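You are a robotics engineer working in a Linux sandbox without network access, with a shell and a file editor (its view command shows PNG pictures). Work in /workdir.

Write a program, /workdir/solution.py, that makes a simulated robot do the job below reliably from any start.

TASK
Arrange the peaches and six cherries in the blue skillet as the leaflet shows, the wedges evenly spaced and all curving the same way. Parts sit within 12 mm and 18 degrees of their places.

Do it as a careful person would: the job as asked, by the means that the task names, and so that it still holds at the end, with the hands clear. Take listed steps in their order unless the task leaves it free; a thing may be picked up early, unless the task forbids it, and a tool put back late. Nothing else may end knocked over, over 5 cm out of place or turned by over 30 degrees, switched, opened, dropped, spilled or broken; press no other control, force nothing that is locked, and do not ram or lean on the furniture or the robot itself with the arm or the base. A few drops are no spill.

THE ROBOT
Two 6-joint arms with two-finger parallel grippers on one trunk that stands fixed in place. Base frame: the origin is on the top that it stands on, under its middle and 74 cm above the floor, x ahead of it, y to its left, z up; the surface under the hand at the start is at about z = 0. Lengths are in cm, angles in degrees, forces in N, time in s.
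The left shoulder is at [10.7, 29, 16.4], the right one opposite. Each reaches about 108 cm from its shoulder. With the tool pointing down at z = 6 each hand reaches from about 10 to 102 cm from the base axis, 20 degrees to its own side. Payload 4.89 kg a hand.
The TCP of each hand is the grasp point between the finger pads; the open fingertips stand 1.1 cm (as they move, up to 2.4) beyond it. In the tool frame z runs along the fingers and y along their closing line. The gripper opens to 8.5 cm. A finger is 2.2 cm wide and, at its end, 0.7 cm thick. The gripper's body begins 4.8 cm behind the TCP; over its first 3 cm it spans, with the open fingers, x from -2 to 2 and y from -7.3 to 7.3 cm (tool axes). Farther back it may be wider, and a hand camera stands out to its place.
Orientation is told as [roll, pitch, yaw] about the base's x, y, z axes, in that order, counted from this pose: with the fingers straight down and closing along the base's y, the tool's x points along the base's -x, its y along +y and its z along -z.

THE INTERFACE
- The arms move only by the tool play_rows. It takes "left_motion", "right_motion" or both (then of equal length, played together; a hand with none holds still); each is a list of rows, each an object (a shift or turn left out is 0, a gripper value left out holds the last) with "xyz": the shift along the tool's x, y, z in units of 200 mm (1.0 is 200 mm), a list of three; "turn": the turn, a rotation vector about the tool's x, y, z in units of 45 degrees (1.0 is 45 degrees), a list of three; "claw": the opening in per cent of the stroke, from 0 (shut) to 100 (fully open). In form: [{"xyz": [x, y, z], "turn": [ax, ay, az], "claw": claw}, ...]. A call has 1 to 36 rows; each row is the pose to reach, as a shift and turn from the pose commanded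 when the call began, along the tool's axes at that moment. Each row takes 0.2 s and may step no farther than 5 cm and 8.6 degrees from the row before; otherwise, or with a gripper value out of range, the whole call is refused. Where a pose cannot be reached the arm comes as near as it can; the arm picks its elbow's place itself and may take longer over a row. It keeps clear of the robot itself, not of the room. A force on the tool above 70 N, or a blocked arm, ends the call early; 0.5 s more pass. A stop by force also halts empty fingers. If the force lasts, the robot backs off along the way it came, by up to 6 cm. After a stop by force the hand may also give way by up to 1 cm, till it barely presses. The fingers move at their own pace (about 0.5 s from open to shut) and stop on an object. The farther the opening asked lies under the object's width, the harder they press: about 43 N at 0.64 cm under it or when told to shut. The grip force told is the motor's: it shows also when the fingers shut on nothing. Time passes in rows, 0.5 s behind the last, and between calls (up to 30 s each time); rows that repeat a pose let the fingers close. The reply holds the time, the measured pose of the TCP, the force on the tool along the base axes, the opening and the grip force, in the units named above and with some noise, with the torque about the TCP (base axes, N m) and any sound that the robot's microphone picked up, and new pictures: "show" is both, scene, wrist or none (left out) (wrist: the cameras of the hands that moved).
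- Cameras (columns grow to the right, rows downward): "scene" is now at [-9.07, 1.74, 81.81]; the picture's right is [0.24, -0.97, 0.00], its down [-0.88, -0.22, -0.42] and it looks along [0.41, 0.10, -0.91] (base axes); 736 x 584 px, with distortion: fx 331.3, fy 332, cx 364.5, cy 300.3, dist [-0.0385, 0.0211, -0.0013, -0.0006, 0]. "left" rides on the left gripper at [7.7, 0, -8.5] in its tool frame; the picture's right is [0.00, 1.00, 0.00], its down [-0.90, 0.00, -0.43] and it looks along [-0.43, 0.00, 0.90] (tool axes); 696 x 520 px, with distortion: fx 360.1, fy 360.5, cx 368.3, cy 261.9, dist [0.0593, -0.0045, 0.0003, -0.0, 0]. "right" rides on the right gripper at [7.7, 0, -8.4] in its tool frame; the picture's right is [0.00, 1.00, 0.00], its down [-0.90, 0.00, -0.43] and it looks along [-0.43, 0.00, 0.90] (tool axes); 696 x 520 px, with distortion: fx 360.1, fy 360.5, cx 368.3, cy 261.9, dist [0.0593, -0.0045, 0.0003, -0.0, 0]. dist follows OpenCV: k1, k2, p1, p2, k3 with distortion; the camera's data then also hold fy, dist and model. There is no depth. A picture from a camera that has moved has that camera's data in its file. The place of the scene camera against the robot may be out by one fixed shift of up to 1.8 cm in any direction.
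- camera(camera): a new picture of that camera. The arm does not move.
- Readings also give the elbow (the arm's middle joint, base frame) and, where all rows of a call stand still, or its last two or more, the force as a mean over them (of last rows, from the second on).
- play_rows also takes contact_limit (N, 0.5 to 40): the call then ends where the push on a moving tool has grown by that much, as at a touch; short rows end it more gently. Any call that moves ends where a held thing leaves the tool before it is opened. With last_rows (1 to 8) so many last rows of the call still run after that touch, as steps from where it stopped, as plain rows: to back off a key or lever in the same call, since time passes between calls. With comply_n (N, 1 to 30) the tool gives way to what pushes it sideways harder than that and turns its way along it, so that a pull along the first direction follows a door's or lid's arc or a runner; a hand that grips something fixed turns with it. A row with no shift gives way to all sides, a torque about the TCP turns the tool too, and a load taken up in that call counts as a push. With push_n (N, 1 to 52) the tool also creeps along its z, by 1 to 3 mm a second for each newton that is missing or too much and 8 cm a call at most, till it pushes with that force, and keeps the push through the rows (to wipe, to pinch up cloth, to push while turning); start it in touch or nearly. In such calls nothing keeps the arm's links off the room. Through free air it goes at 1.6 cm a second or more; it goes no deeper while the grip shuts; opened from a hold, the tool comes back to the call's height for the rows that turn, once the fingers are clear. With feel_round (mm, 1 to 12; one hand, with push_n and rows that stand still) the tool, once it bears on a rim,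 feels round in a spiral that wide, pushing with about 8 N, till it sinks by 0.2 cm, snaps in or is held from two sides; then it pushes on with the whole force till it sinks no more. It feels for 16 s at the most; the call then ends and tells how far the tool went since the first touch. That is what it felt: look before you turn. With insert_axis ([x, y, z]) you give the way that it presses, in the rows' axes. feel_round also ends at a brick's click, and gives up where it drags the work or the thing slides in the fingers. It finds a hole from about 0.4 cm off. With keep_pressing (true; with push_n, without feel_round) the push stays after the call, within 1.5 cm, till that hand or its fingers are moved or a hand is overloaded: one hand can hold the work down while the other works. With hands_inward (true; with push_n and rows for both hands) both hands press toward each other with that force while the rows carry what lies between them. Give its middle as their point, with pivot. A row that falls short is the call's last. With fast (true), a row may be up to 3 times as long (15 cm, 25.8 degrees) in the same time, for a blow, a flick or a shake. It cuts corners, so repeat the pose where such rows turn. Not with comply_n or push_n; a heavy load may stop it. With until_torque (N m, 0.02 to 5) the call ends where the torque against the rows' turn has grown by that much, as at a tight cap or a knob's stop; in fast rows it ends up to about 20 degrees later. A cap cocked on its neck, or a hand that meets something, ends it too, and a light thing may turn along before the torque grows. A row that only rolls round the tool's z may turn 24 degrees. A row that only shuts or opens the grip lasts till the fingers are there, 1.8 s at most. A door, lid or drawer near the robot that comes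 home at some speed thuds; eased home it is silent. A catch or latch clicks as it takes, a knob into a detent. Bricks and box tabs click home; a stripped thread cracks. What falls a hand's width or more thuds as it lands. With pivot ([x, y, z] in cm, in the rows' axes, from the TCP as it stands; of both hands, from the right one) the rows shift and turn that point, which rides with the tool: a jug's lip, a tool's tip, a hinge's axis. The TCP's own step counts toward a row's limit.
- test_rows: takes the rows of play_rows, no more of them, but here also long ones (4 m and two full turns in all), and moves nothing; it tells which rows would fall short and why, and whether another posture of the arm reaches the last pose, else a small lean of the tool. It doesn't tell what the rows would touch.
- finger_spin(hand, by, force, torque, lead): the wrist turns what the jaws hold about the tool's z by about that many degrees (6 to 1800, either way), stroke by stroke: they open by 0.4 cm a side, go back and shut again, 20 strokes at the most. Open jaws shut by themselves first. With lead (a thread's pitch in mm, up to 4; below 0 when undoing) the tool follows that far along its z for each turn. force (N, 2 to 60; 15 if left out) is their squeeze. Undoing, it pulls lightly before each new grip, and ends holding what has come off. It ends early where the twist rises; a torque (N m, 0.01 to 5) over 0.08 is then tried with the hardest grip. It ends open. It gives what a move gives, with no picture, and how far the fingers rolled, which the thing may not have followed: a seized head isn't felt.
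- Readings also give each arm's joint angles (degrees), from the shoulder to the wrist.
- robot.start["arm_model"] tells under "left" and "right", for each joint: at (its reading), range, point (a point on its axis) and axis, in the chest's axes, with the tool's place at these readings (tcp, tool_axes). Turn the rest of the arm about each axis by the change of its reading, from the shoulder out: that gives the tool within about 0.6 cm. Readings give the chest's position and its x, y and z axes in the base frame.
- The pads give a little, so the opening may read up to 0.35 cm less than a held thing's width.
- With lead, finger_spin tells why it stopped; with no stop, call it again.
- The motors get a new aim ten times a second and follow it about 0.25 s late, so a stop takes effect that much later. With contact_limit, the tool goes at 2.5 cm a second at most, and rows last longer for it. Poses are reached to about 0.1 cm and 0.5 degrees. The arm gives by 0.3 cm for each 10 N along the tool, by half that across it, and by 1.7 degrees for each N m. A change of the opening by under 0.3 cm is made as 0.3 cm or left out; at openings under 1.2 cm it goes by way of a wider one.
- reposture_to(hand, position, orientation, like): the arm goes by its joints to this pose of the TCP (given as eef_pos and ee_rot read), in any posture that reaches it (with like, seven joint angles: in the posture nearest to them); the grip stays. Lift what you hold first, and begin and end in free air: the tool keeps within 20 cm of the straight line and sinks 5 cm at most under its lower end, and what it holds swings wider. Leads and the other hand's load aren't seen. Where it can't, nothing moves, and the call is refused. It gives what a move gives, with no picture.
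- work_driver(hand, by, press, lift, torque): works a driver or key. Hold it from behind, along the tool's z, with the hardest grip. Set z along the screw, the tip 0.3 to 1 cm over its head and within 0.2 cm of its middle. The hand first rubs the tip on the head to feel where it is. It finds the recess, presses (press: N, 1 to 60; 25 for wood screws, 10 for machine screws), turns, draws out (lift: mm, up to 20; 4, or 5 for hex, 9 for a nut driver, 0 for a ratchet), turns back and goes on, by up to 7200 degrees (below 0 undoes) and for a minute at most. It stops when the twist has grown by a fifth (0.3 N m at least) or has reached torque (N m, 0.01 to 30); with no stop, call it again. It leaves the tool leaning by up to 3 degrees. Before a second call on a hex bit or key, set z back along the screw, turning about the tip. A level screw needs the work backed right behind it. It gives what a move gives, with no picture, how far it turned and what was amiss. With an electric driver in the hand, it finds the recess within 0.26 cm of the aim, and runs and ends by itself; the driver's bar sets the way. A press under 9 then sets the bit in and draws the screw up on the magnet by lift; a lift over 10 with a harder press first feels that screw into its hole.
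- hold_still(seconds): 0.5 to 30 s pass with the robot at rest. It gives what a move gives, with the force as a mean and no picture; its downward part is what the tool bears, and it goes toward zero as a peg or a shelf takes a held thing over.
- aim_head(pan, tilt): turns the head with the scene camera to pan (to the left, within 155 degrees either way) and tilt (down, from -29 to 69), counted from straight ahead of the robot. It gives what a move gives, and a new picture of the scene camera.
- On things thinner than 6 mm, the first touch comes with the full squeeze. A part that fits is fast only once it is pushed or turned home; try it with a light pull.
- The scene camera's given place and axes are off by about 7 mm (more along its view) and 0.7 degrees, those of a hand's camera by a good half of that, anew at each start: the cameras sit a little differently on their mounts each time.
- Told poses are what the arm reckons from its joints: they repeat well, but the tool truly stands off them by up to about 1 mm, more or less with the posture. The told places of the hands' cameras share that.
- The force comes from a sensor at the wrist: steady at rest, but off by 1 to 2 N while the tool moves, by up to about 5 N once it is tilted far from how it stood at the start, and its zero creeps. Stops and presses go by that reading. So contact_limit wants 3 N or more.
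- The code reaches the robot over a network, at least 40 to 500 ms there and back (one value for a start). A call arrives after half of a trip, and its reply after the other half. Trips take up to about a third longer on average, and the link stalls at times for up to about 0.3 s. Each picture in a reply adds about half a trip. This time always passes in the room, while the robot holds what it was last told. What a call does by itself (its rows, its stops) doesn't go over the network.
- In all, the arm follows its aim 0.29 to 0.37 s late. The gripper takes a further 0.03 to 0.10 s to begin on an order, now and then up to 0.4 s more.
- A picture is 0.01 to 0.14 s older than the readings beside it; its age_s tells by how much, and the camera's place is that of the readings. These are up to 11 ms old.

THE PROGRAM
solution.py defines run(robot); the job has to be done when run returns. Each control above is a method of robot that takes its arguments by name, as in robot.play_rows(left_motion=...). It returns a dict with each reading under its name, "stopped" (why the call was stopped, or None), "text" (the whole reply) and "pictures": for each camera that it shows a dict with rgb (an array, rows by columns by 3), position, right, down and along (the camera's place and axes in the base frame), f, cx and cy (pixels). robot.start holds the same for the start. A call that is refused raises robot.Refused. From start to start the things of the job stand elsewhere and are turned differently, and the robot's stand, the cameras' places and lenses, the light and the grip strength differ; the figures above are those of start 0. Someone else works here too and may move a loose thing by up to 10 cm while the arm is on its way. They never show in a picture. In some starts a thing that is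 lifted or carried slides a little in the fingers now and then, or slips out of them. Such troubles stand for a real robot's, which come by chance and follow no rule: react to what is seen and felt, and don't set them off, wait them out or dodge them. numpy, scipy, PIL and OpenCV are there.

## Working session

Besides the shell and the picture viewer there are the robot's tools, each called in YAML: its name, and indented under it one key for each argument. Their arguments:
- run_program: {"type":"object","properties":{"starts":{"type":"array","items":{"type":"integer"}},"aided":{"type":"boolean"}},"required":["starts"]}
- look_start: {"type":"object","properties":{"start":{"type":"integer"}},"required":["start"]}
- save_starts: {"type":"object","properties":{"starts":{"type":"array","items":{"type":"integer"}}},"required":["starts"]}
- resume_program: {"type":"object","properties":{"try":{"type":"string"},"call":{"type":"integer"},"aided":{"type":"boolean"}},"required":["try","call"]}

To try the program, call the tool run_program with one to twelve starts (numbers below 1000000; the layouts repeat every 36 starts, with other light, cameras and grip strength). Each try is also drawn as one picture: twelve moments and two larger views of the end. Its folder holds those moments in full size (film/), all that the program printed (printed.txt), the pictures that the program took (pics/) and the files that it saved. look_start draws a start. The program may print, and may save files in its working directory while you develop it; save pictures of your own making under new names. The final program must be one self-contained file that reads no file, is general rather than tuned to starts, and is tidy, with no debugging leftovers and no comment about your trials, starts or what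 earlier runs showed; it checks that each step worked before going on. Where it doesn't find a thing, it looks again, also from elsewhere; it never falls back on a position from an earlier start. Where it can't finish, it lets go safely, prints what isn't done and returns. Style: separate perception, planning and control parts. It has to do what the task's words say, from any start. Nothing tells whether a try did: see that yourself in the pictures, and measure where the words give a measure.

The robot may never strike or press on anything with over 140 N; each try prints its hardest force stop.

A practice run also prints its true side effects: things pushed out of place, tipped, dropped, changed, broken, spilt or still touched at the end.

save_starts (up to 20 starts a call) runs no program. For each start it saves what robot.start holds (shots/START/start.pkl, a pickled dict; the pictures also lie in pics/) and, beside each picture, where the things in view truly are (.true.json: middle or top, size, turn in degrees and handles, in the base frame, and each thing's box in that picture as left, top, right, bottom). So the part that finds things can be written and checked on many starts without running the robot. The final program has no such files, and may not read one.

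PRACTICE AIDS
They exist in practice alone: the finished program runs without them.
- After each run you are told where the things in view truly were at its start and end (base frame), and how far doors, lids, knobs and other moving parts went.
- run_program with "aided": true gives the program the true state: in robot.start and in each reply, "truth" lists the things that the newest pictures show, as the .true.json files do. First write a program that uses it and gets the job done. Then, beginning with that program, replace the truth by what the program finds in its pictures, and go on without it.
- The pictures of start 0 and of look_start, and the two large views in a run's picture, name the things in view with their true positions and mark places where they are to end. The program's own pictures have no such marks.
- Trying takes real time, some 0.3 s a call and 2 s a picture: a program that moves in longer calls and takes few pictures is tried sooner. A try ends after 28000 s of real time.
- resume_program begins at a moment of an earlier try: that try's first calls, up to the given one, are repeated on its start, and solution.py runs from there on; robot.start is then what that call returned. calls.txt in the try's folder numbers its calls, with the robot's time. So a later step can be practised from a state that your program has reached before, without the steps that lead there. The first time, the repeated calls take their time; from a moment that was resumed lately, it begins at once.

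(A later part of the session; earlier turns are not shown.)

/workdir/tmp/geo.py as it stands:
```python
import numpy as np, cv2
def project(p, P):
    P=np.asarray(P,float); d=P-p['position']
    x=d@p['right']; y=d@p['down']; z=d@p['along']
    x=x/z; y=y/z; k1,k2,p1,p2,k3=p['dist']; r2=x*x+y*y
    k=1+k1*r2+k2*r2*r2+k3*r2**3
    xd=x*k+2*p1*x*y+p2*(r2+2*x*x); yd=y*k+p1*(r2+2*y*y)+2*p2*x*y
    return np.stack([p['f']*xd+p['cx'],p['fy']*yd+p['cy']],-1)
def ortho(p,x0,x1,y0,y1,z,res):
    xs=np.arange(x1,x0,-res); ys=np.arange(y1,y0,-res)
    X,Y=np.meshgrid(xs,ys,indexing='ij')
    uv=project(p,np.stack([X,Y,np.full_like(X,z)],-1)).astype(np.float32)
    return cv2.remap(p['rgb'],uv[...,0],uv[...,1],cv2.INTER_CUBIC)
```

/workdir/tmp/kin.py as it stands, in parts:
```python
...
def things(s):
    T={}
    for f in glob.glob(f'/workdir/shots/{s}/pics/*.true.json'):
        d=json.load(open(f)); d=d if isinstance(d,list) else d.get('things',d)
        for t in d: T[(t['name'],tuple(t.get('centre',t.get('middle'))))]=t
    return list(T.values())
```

View /workdir/tmp/a.png

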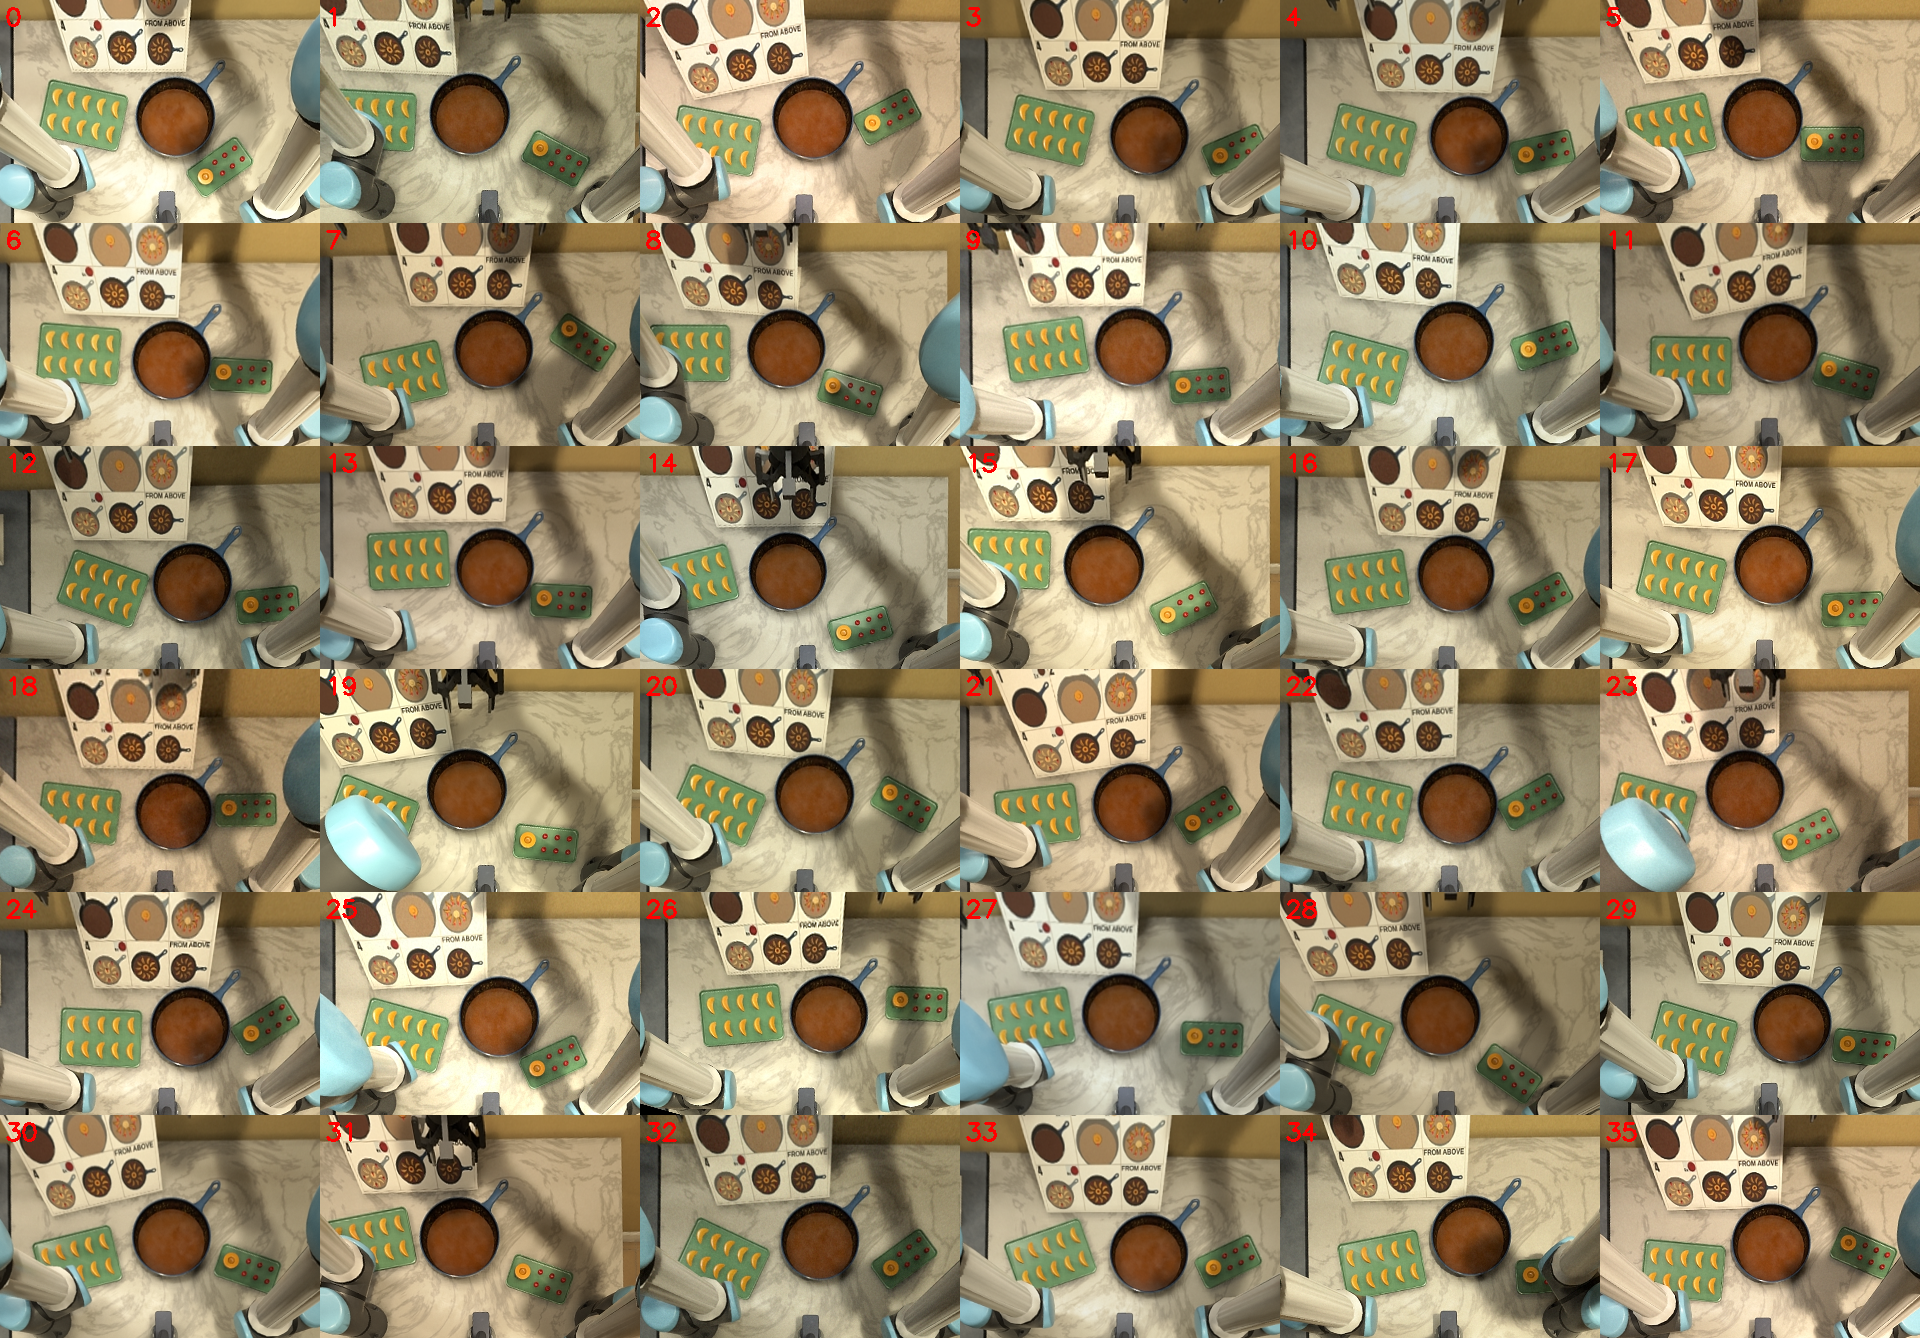

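```bash
cd /workdir && cat > tmp/col.py <<'E'
import pickle, sys, numpy as np, cv2
sys.path.insert(0,'tmp')
from geo import *
from kin import things
np.set_printoptions(precision=2,suppress=True,linewidth=200)
def lin(x): return (x/255.)**2.2
def white(p):
    X,Y=np.meshgrid(np.arange(0,55,1.),np.arange(-45,55,1.))
    P=np.stack([X,Y,0*X],-1).reshape(-1,3); P=P[(P-p['position'])@p['along']>1]
    uv=project(p,P).round().astype(int); h,w=p['rgb'].shape[:2]
    uv=uv[(uv[:,0]>=0)&(uv[:,0]<w)&(uv[:,1]>=0)&(uv[:,1]<h)]
    c=p['rgb'][uv[:,1],uv[:,0]].astype(float)
    c=c[c.max(1)<250]
    c=c[c.min(1)>np.median(c.min(1))]
    return np.median(c,0)
for i in range(0,36,2):
    S=pickle.load(open(f'shots/{i}/start.pkl','rb')); T=things(i)
    out=[]
    for cam in ('scene','left','right'):
        p=S['pictures'][cam]; w=white(p); out.append(w)
        if cam=='scene':
            def at(P):
                uv=project(p,np.array(P)).round().astype(int); c=np.median(p['rgb'][uv[:,1],uv[:,0]],0)/w
                return c
            out.append(at([t['centre'] for t in T if 'wedge' in t['name']]))
            out.append(at([t['centre'] for t in T if 'cherry' in t['name']]))
            out.append(at([[37,-2,1],[36,-1,1],[35,-2,1]]))
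            out.append(at([np.array(t['centre'])+[0,-2.6,-0.6] for t in T if 'wedge' in t['name']]))
    print(i,*out)
E
python3 tmp/col.py; python3 - <<'E'
import cv2, numpy as np, glob
fs=sorted(glob.glob('/workdir/runs/022_start49/pics/*_left.png'))[3:6]+sorted(glob.glob('/workdir/runs/022_start15/pics/*_left.png'))[2:4]+sorted(glob.glob('/workdir/runs/020_start34/pics/*_right.png'))[3:4]
ims=[cv2.imread(f) for f in fs]; print(fs)
cv2.imwrite('/workdir/tmp/a.png', np.vstack([np.hstack(ims[:3]),np.hstack(ims[3:])]))
E
```

```text
0 [216. 203. 168.] [1.1  0.9  0.41] [0.44 0.62 0.49] [0.71 0.4  0.17] [0.61 0.83 0.68] [217. 204. 174.] [219.5 211.  187. ]
2 [209. 188. 157.] [0.69 0.89 0.77] [0.37 0.48 0.36] [0.73 0.42 0.2 ] [1.16 0.98 0.53] [141.  114.5  84.5] [204.5 191.5 173. ]
4 [184. 174. 144.] [1.07 0.87 0.37] [0.29 0.13 0.08] [0.61 0.34 0.15] [0.58 0.77 0.62] [211. 205. 174.] [221. 196. 153.]
6 [221. 204. 166.] [0.55 0.72 0.56] [0.39 0.4  0.33] [0.62 0.36 0.17] [1.03 0.96 0.68] [205. 191. 155.] [227.5 211.  170. ]
8 [199. 183. 150.] [1.13 0.86 0.29] [0.49 0.12 0.1 ] [0.62 0.38 0.21] [0.55 0.78 0.63] [132. 153. 115.] [185. 163. 133.]
10 [201. 195. 168.] [0.57 0.72 0.56] [0.28 0.41 0.3 ] [0.65 0.38 0.17] [0.72 0.77 0.58] [218. 207. 169.] [213.  199.5 166. ]
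12 [161. 154. 126.] [1.41 1.12 0.65] [0.27 0.38 0.3 ] [0.6  0.34 0.15] [0.52 0.71 0.56] [167. 157. 133.] [148. 134. 108.]
14 [190. 185. 161.] [1.2  0.92 0.34] [0.45 0.16 0.12] [0.58 0.36 0.21] [0.58 0.81 0.66] [145. 154. 111.] [167.  156.  132.5]
16 [189. 178. 147.] [1.18 0.88 0.32] [0.35 0.48 0.37] [0.61 0.36 0.19] [0.55 0.76 0.61] [187. 176. 149.] [187. 180. 155.]
18 [189. 166. 130.] [1.21 0.88 0.28] [0.32 0.45 0.37] [0.56 0.31 0.08] [0.54 0.78 0.64] [232. 203. 164.] [195. 179. 153.]
20 [195. 186. 153.] [0.71 0.68 0.36] [0.36 0.37 0.29] [0.64 0.37 0.17] [0.57 0.76 0.58] [202.5 193.5 161. ] [165. 152. 128.]
22 [178.  169.  141.5] [1.17 0.87 0.28] [0.38 0.5  0.4 ] [0.67 0.4  0.23] [0.61 0.84 0.68] [202. 186. 159.] [196. 188. 162.]
24 [198. 183. 152.] [1.2  0.89 0.24] [0.3  0.37 0.29] [0.63 0.38 0.19] [0.6  0.83 0.67] [213. 203. 173.] [187. 171. 139.]
26 [203. 194. 161.] [1.17 0.86 0.27] [0.45 0.4  0.29] [0.68 0.41 0.21] [0.56 0.79 0.63] [194. 182. 152.] [185. 172. 141.]
28 [169. 156. 127.] [0.85 0.73 0.35] [0.62 0.26 0.24] [0.63 0.38 0.2 ] [0.63 0.83 0.62] [177. 168. 139.] [188. 167. 133.]
30 [190. 177. 148.] [0.58 0.71 0.53] [0.33 0.47 0.36] [0.65 0.37 0.16] [0.59 0.77 0.63] [218. 202. 171.] [209. 188. 157.]
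32 [166. 159. 132.] [0.68 0.77 0.54] [0.3  0.43 0.33] [0.66 0.4  0.2 ] [0.74 0.68 0.34] [187.  178.  156.5] [174. 163. 133.]
34 [210. 197. 160.] [1.16 0.92 0.4 ] [0.36 0.35 0.33] [0.62 0.37 0.21] [0.57 0.79 0.64] [201. 195. 166.] [237. 218. 175.]
['/workdir/runs/022_start49/pics/134_left.png', '/workdir/runs/022_start49/pics/147_left.png', '/workdir/runs/022_start49/pics/159_left.png', '/workdir/runs/022_start15/pics/116_left.png', '/workdir/runs/022_start15/pics/130_left.png', '/workdir/runs/020_start34/pics/102_right.png']
```

View /workdir/tmp/a.png

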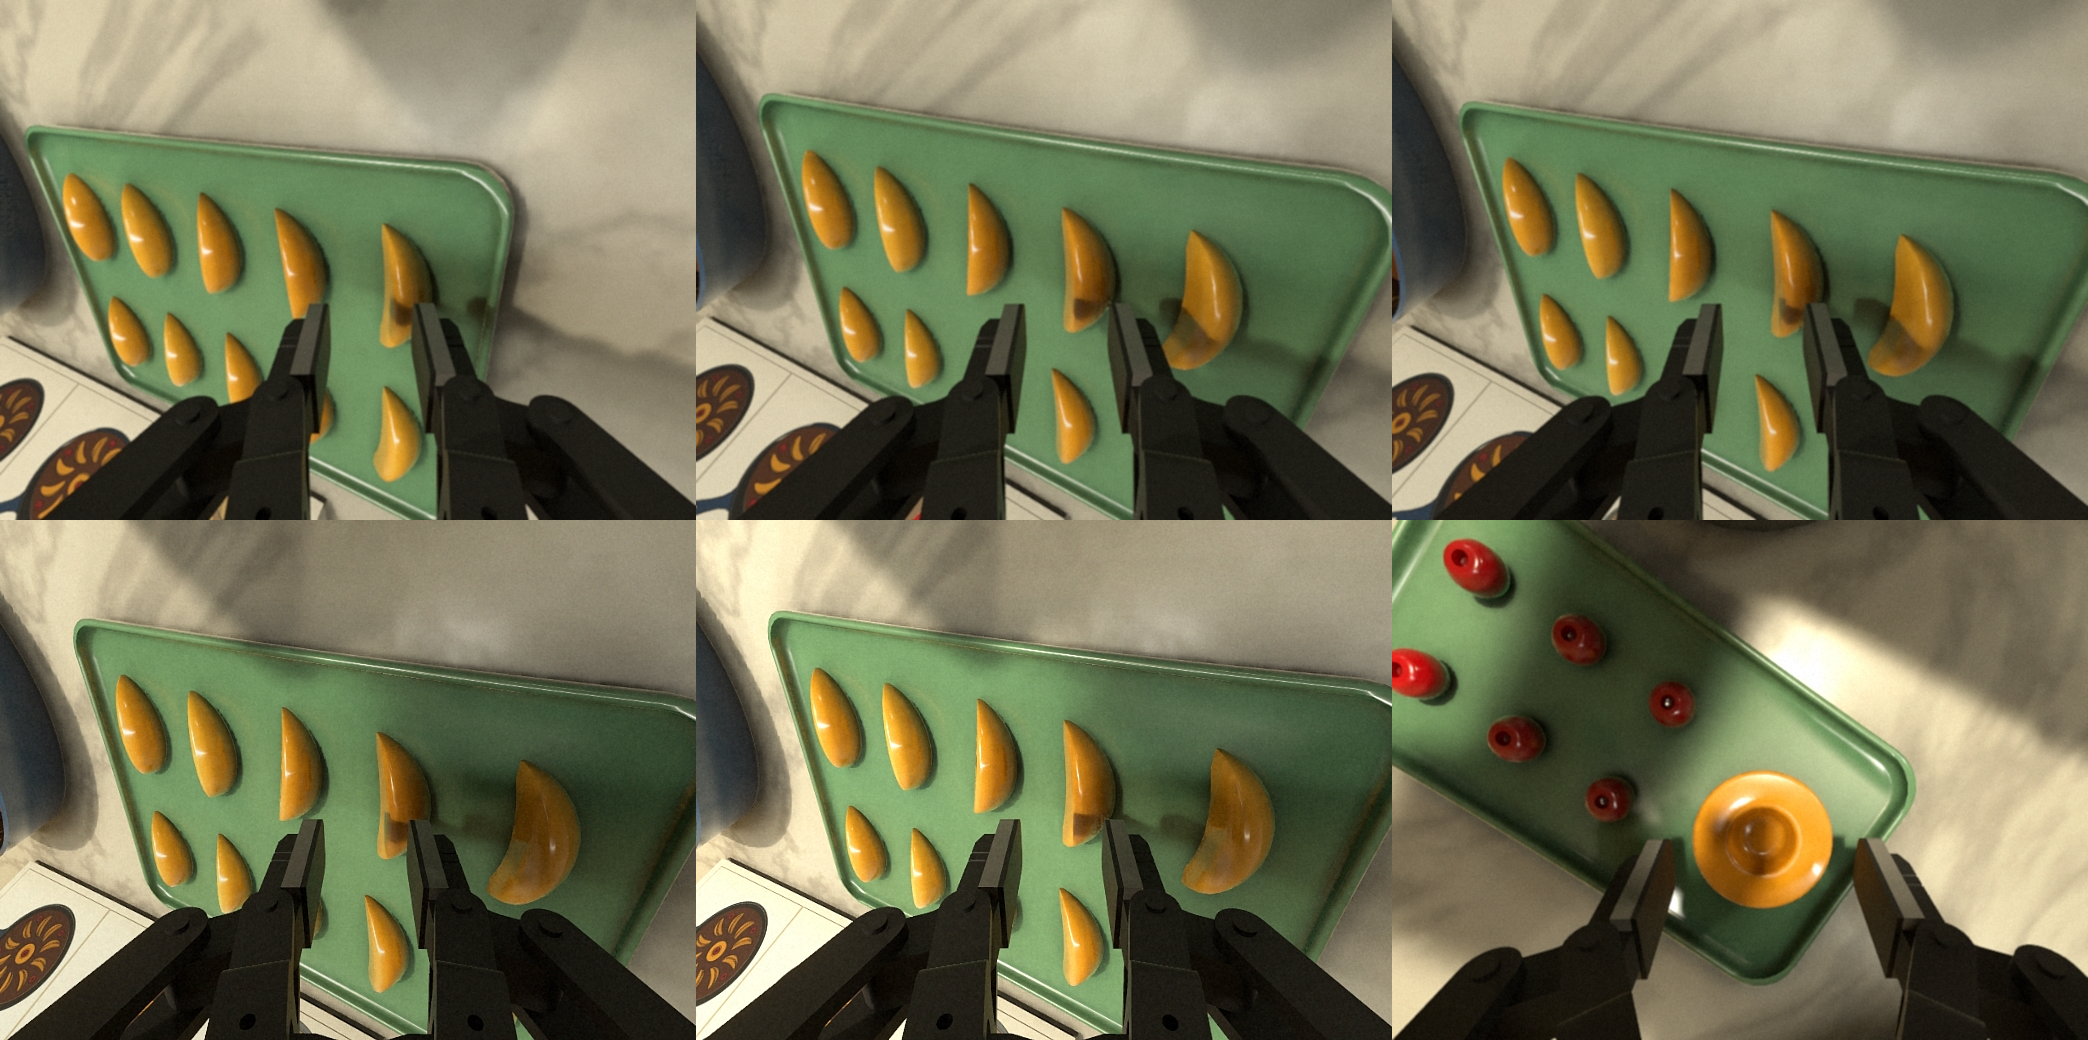

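```bash
cd /workdir && python3 - <<'E'
import pickle, sys, numpy as np, cv2
sys.path.insert(0,'tmp')
from geo import *
ims=[]
for i in range(36):
    p=pickle.load(open(f'shots/{i}/start.pkl','rb'))['pictures']['scene']
    im=ortho(p,0,90,20,130,0,0.36)[:,:,::-1].copy()
    for y in (50,70,90): cv2.line(im,(int((130-y)/0.36),0),(int((130-y)/0.36),10),(0,0,255),2)
    cv2.putText(im,str(i),(5,25),0,0.8,(0,0,255),2); ims.append(im)
cv2.imwrite('tmp/a.png',np.vstack([np.hstack(ims[i:i+6]) for i in range(0,36,6)]))
E
```

```text
(no output)
```

View /workdir/tmp/a.png

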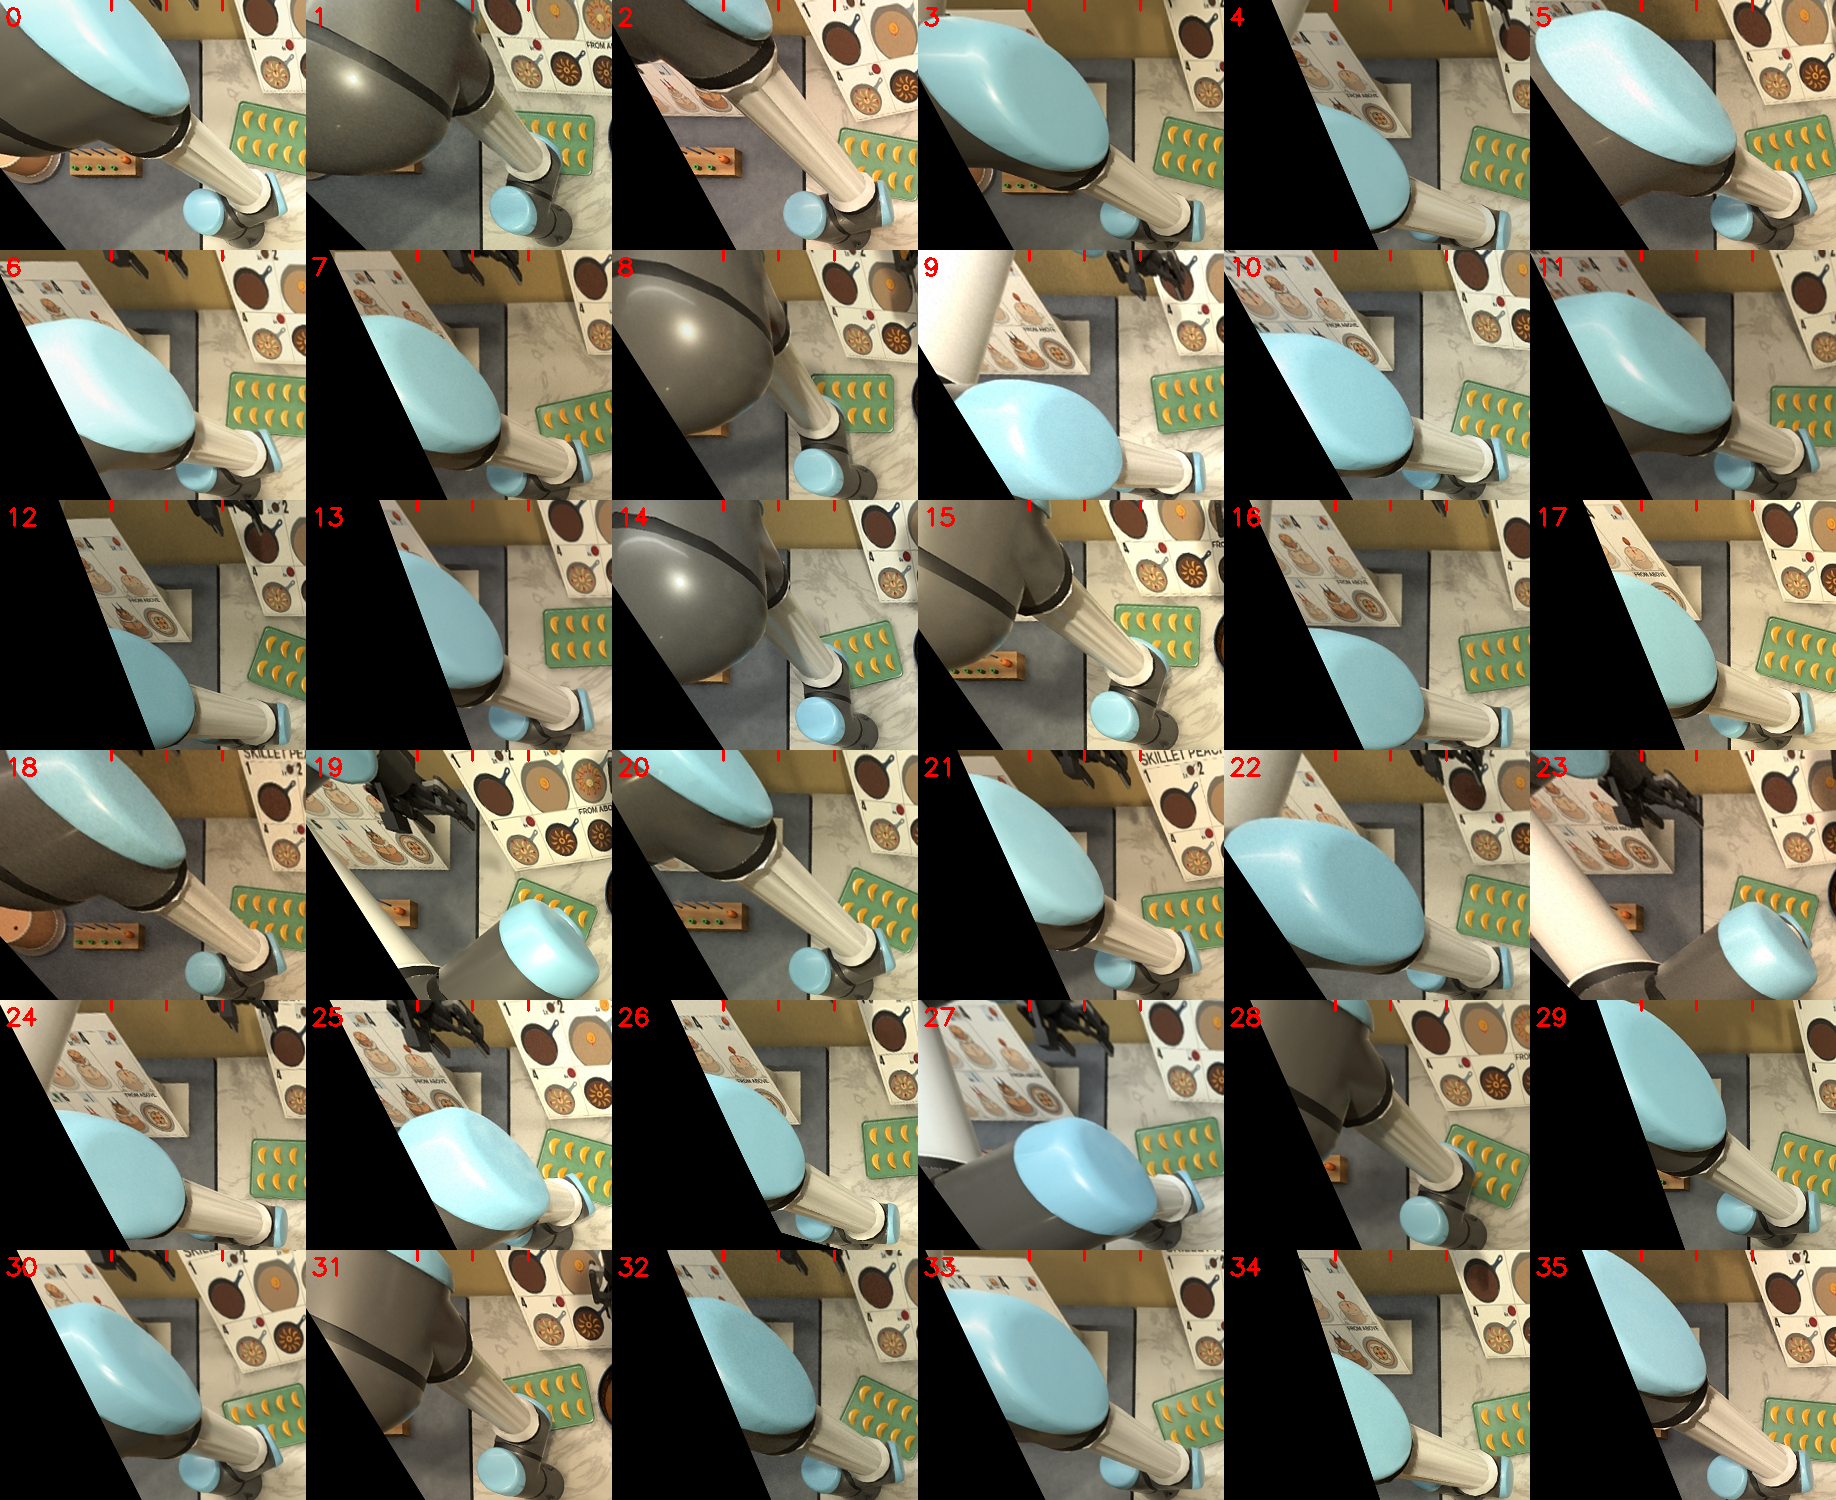

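```bash
cd /workdir && python3 - <<'E'
import pickle, sys, numpy as np, cv2
sys.path.insert(0,'tmp')
from geo import *
L={t:r['pictures'][s] for t,s,r in pickle.load(open('runs/004_start0/log.pkl','rb'))}
for k in L: print(k, L[k]['position'], L[k]['along'])
ims=[]
for z in (1.0,1.5):
    a=ortho(L['wedge_hi'],20,55,12,50,z,0.06); b=ortho(L['scene'],20,55,12,50,z,0.06); c=ortho(L['cher_hi'],3,38,-40,-2,z,0.06)
    ims.append(np.hstack([a,b,c]))
cv2.imwrite('tmp/a.png',ims[1][:,:,::-1])
for z in (1.0,1.5,2.0):
  for k,box in (('wedge_hi',(20,55,12,50)),('scene',(20,55,12,50)),('cher_hi',(3,38,-40,-2)),('skillet_top',(3,38,-40,-2))):
    im=ortho(L[k],*box,z,0.05).astype(int)
    m=((im[...,1]>im[...,0]+6)&(im[...,1]>im[...,2]+6)).astype(np.uint8)
    m=cv2.morphologyEx(m,cv2.MORPH_OPEN,np.ones((3,3)))
    cs,_=cv2.findContours(m,0,2); c=max(cs,key=cv2.contourArea); r=cv2.minAreaRect(c)
    print(z,k,np.round([box[1]-r[0][1]*.05,box[3]-r[0][0]*.05],2),np.round(np.array(r[1])*.05,2),round(r[2],1))
E
```

```text
skillet_hi [27.34 -2.9  40.49] [ 4.309e-01 -6.000e-04 -9.024e-01]
skillet_top [34.67 -2.9  38.96] [ 0.0069 -0.0013 -1.    ]
leaf1 [31.92  2.05 25.35] [ 0.7148 -0.0009 -0.6993]
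leaf2 [37.13  2.11 18.47] [ 0.8257 -0.002  -0.5641]
leaf3 [39.11  2.07 15.46] [ 0.8256 -0.0021 -0.5643]
leaf4 [39.11 15.1  15.48] [ 0.8256 -0.0023 -0.5643]
leaf_all [28.84 11.99 24.55] [ 8.691e-01  1.000e-04 -4.946e-01]
cher_hi [ 14.36 -19.94  28.46] [ 4.312e-01 -1.000e-04 -9.023e-01]
cher_lo [ 10.33 -17.94  16.49] [ 4.314e-01 -2.000e-04 -9.021e-01]
wedge_hi [28.35 30.98 28.38] [ 4.328e-01  2.000e-04 -9.015e-01]
wedge_lo [28.32 30.96 16.4 ] [ 4.326e-01 -2.000e-04 -9.016e-01]
wedge_lo90 [36.04 23.29 14.41] [ 0.0016  0.4307 -0.9025]
wedge_lo-90 [36.02 38.6  14.36] [ 0.0018 -0.4278 -0.9039]
scene [-9.07  1.74 81.81] [ 0.4065  0.1023 -0.9079]
1.0 wedge_hi [37.49 30.6 ] [30.76 21.54] 12.4
1.0 scene [39.86 30.91] [30.4  21.51] 12.3
1.0 cher_hi [ 18.13 -19.32] [12.96 23.71] 54.2
1.0 skillet_top [ 18.03 -19.57] [13.08 23.65] 54.2
1.5 wedge_hi [37.33 30.6 ] [30.18 21.14] 12.4
1.5 scene [39.57 30.73] [30.2 21.4] 12.3
1.5 cher_hi [ 18.06 -19.33] [12.72 23.27] 54.2
1.5 skillet_top [ 18.26 -19.35] [12.93 23.32] 54.2
2.0 wedge_hi [37.16 30.61] [29.63 20.75] 12.4
2.0 scene [39.25 30.56] [30.01 21.25] 12.3
2.0 cher_hi [ 17.99 -19.34] [12.49 22.85] 54.2
2.0 skillet_top [ 18.47 -19.13] [12.73 23.  ] 54.2
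```

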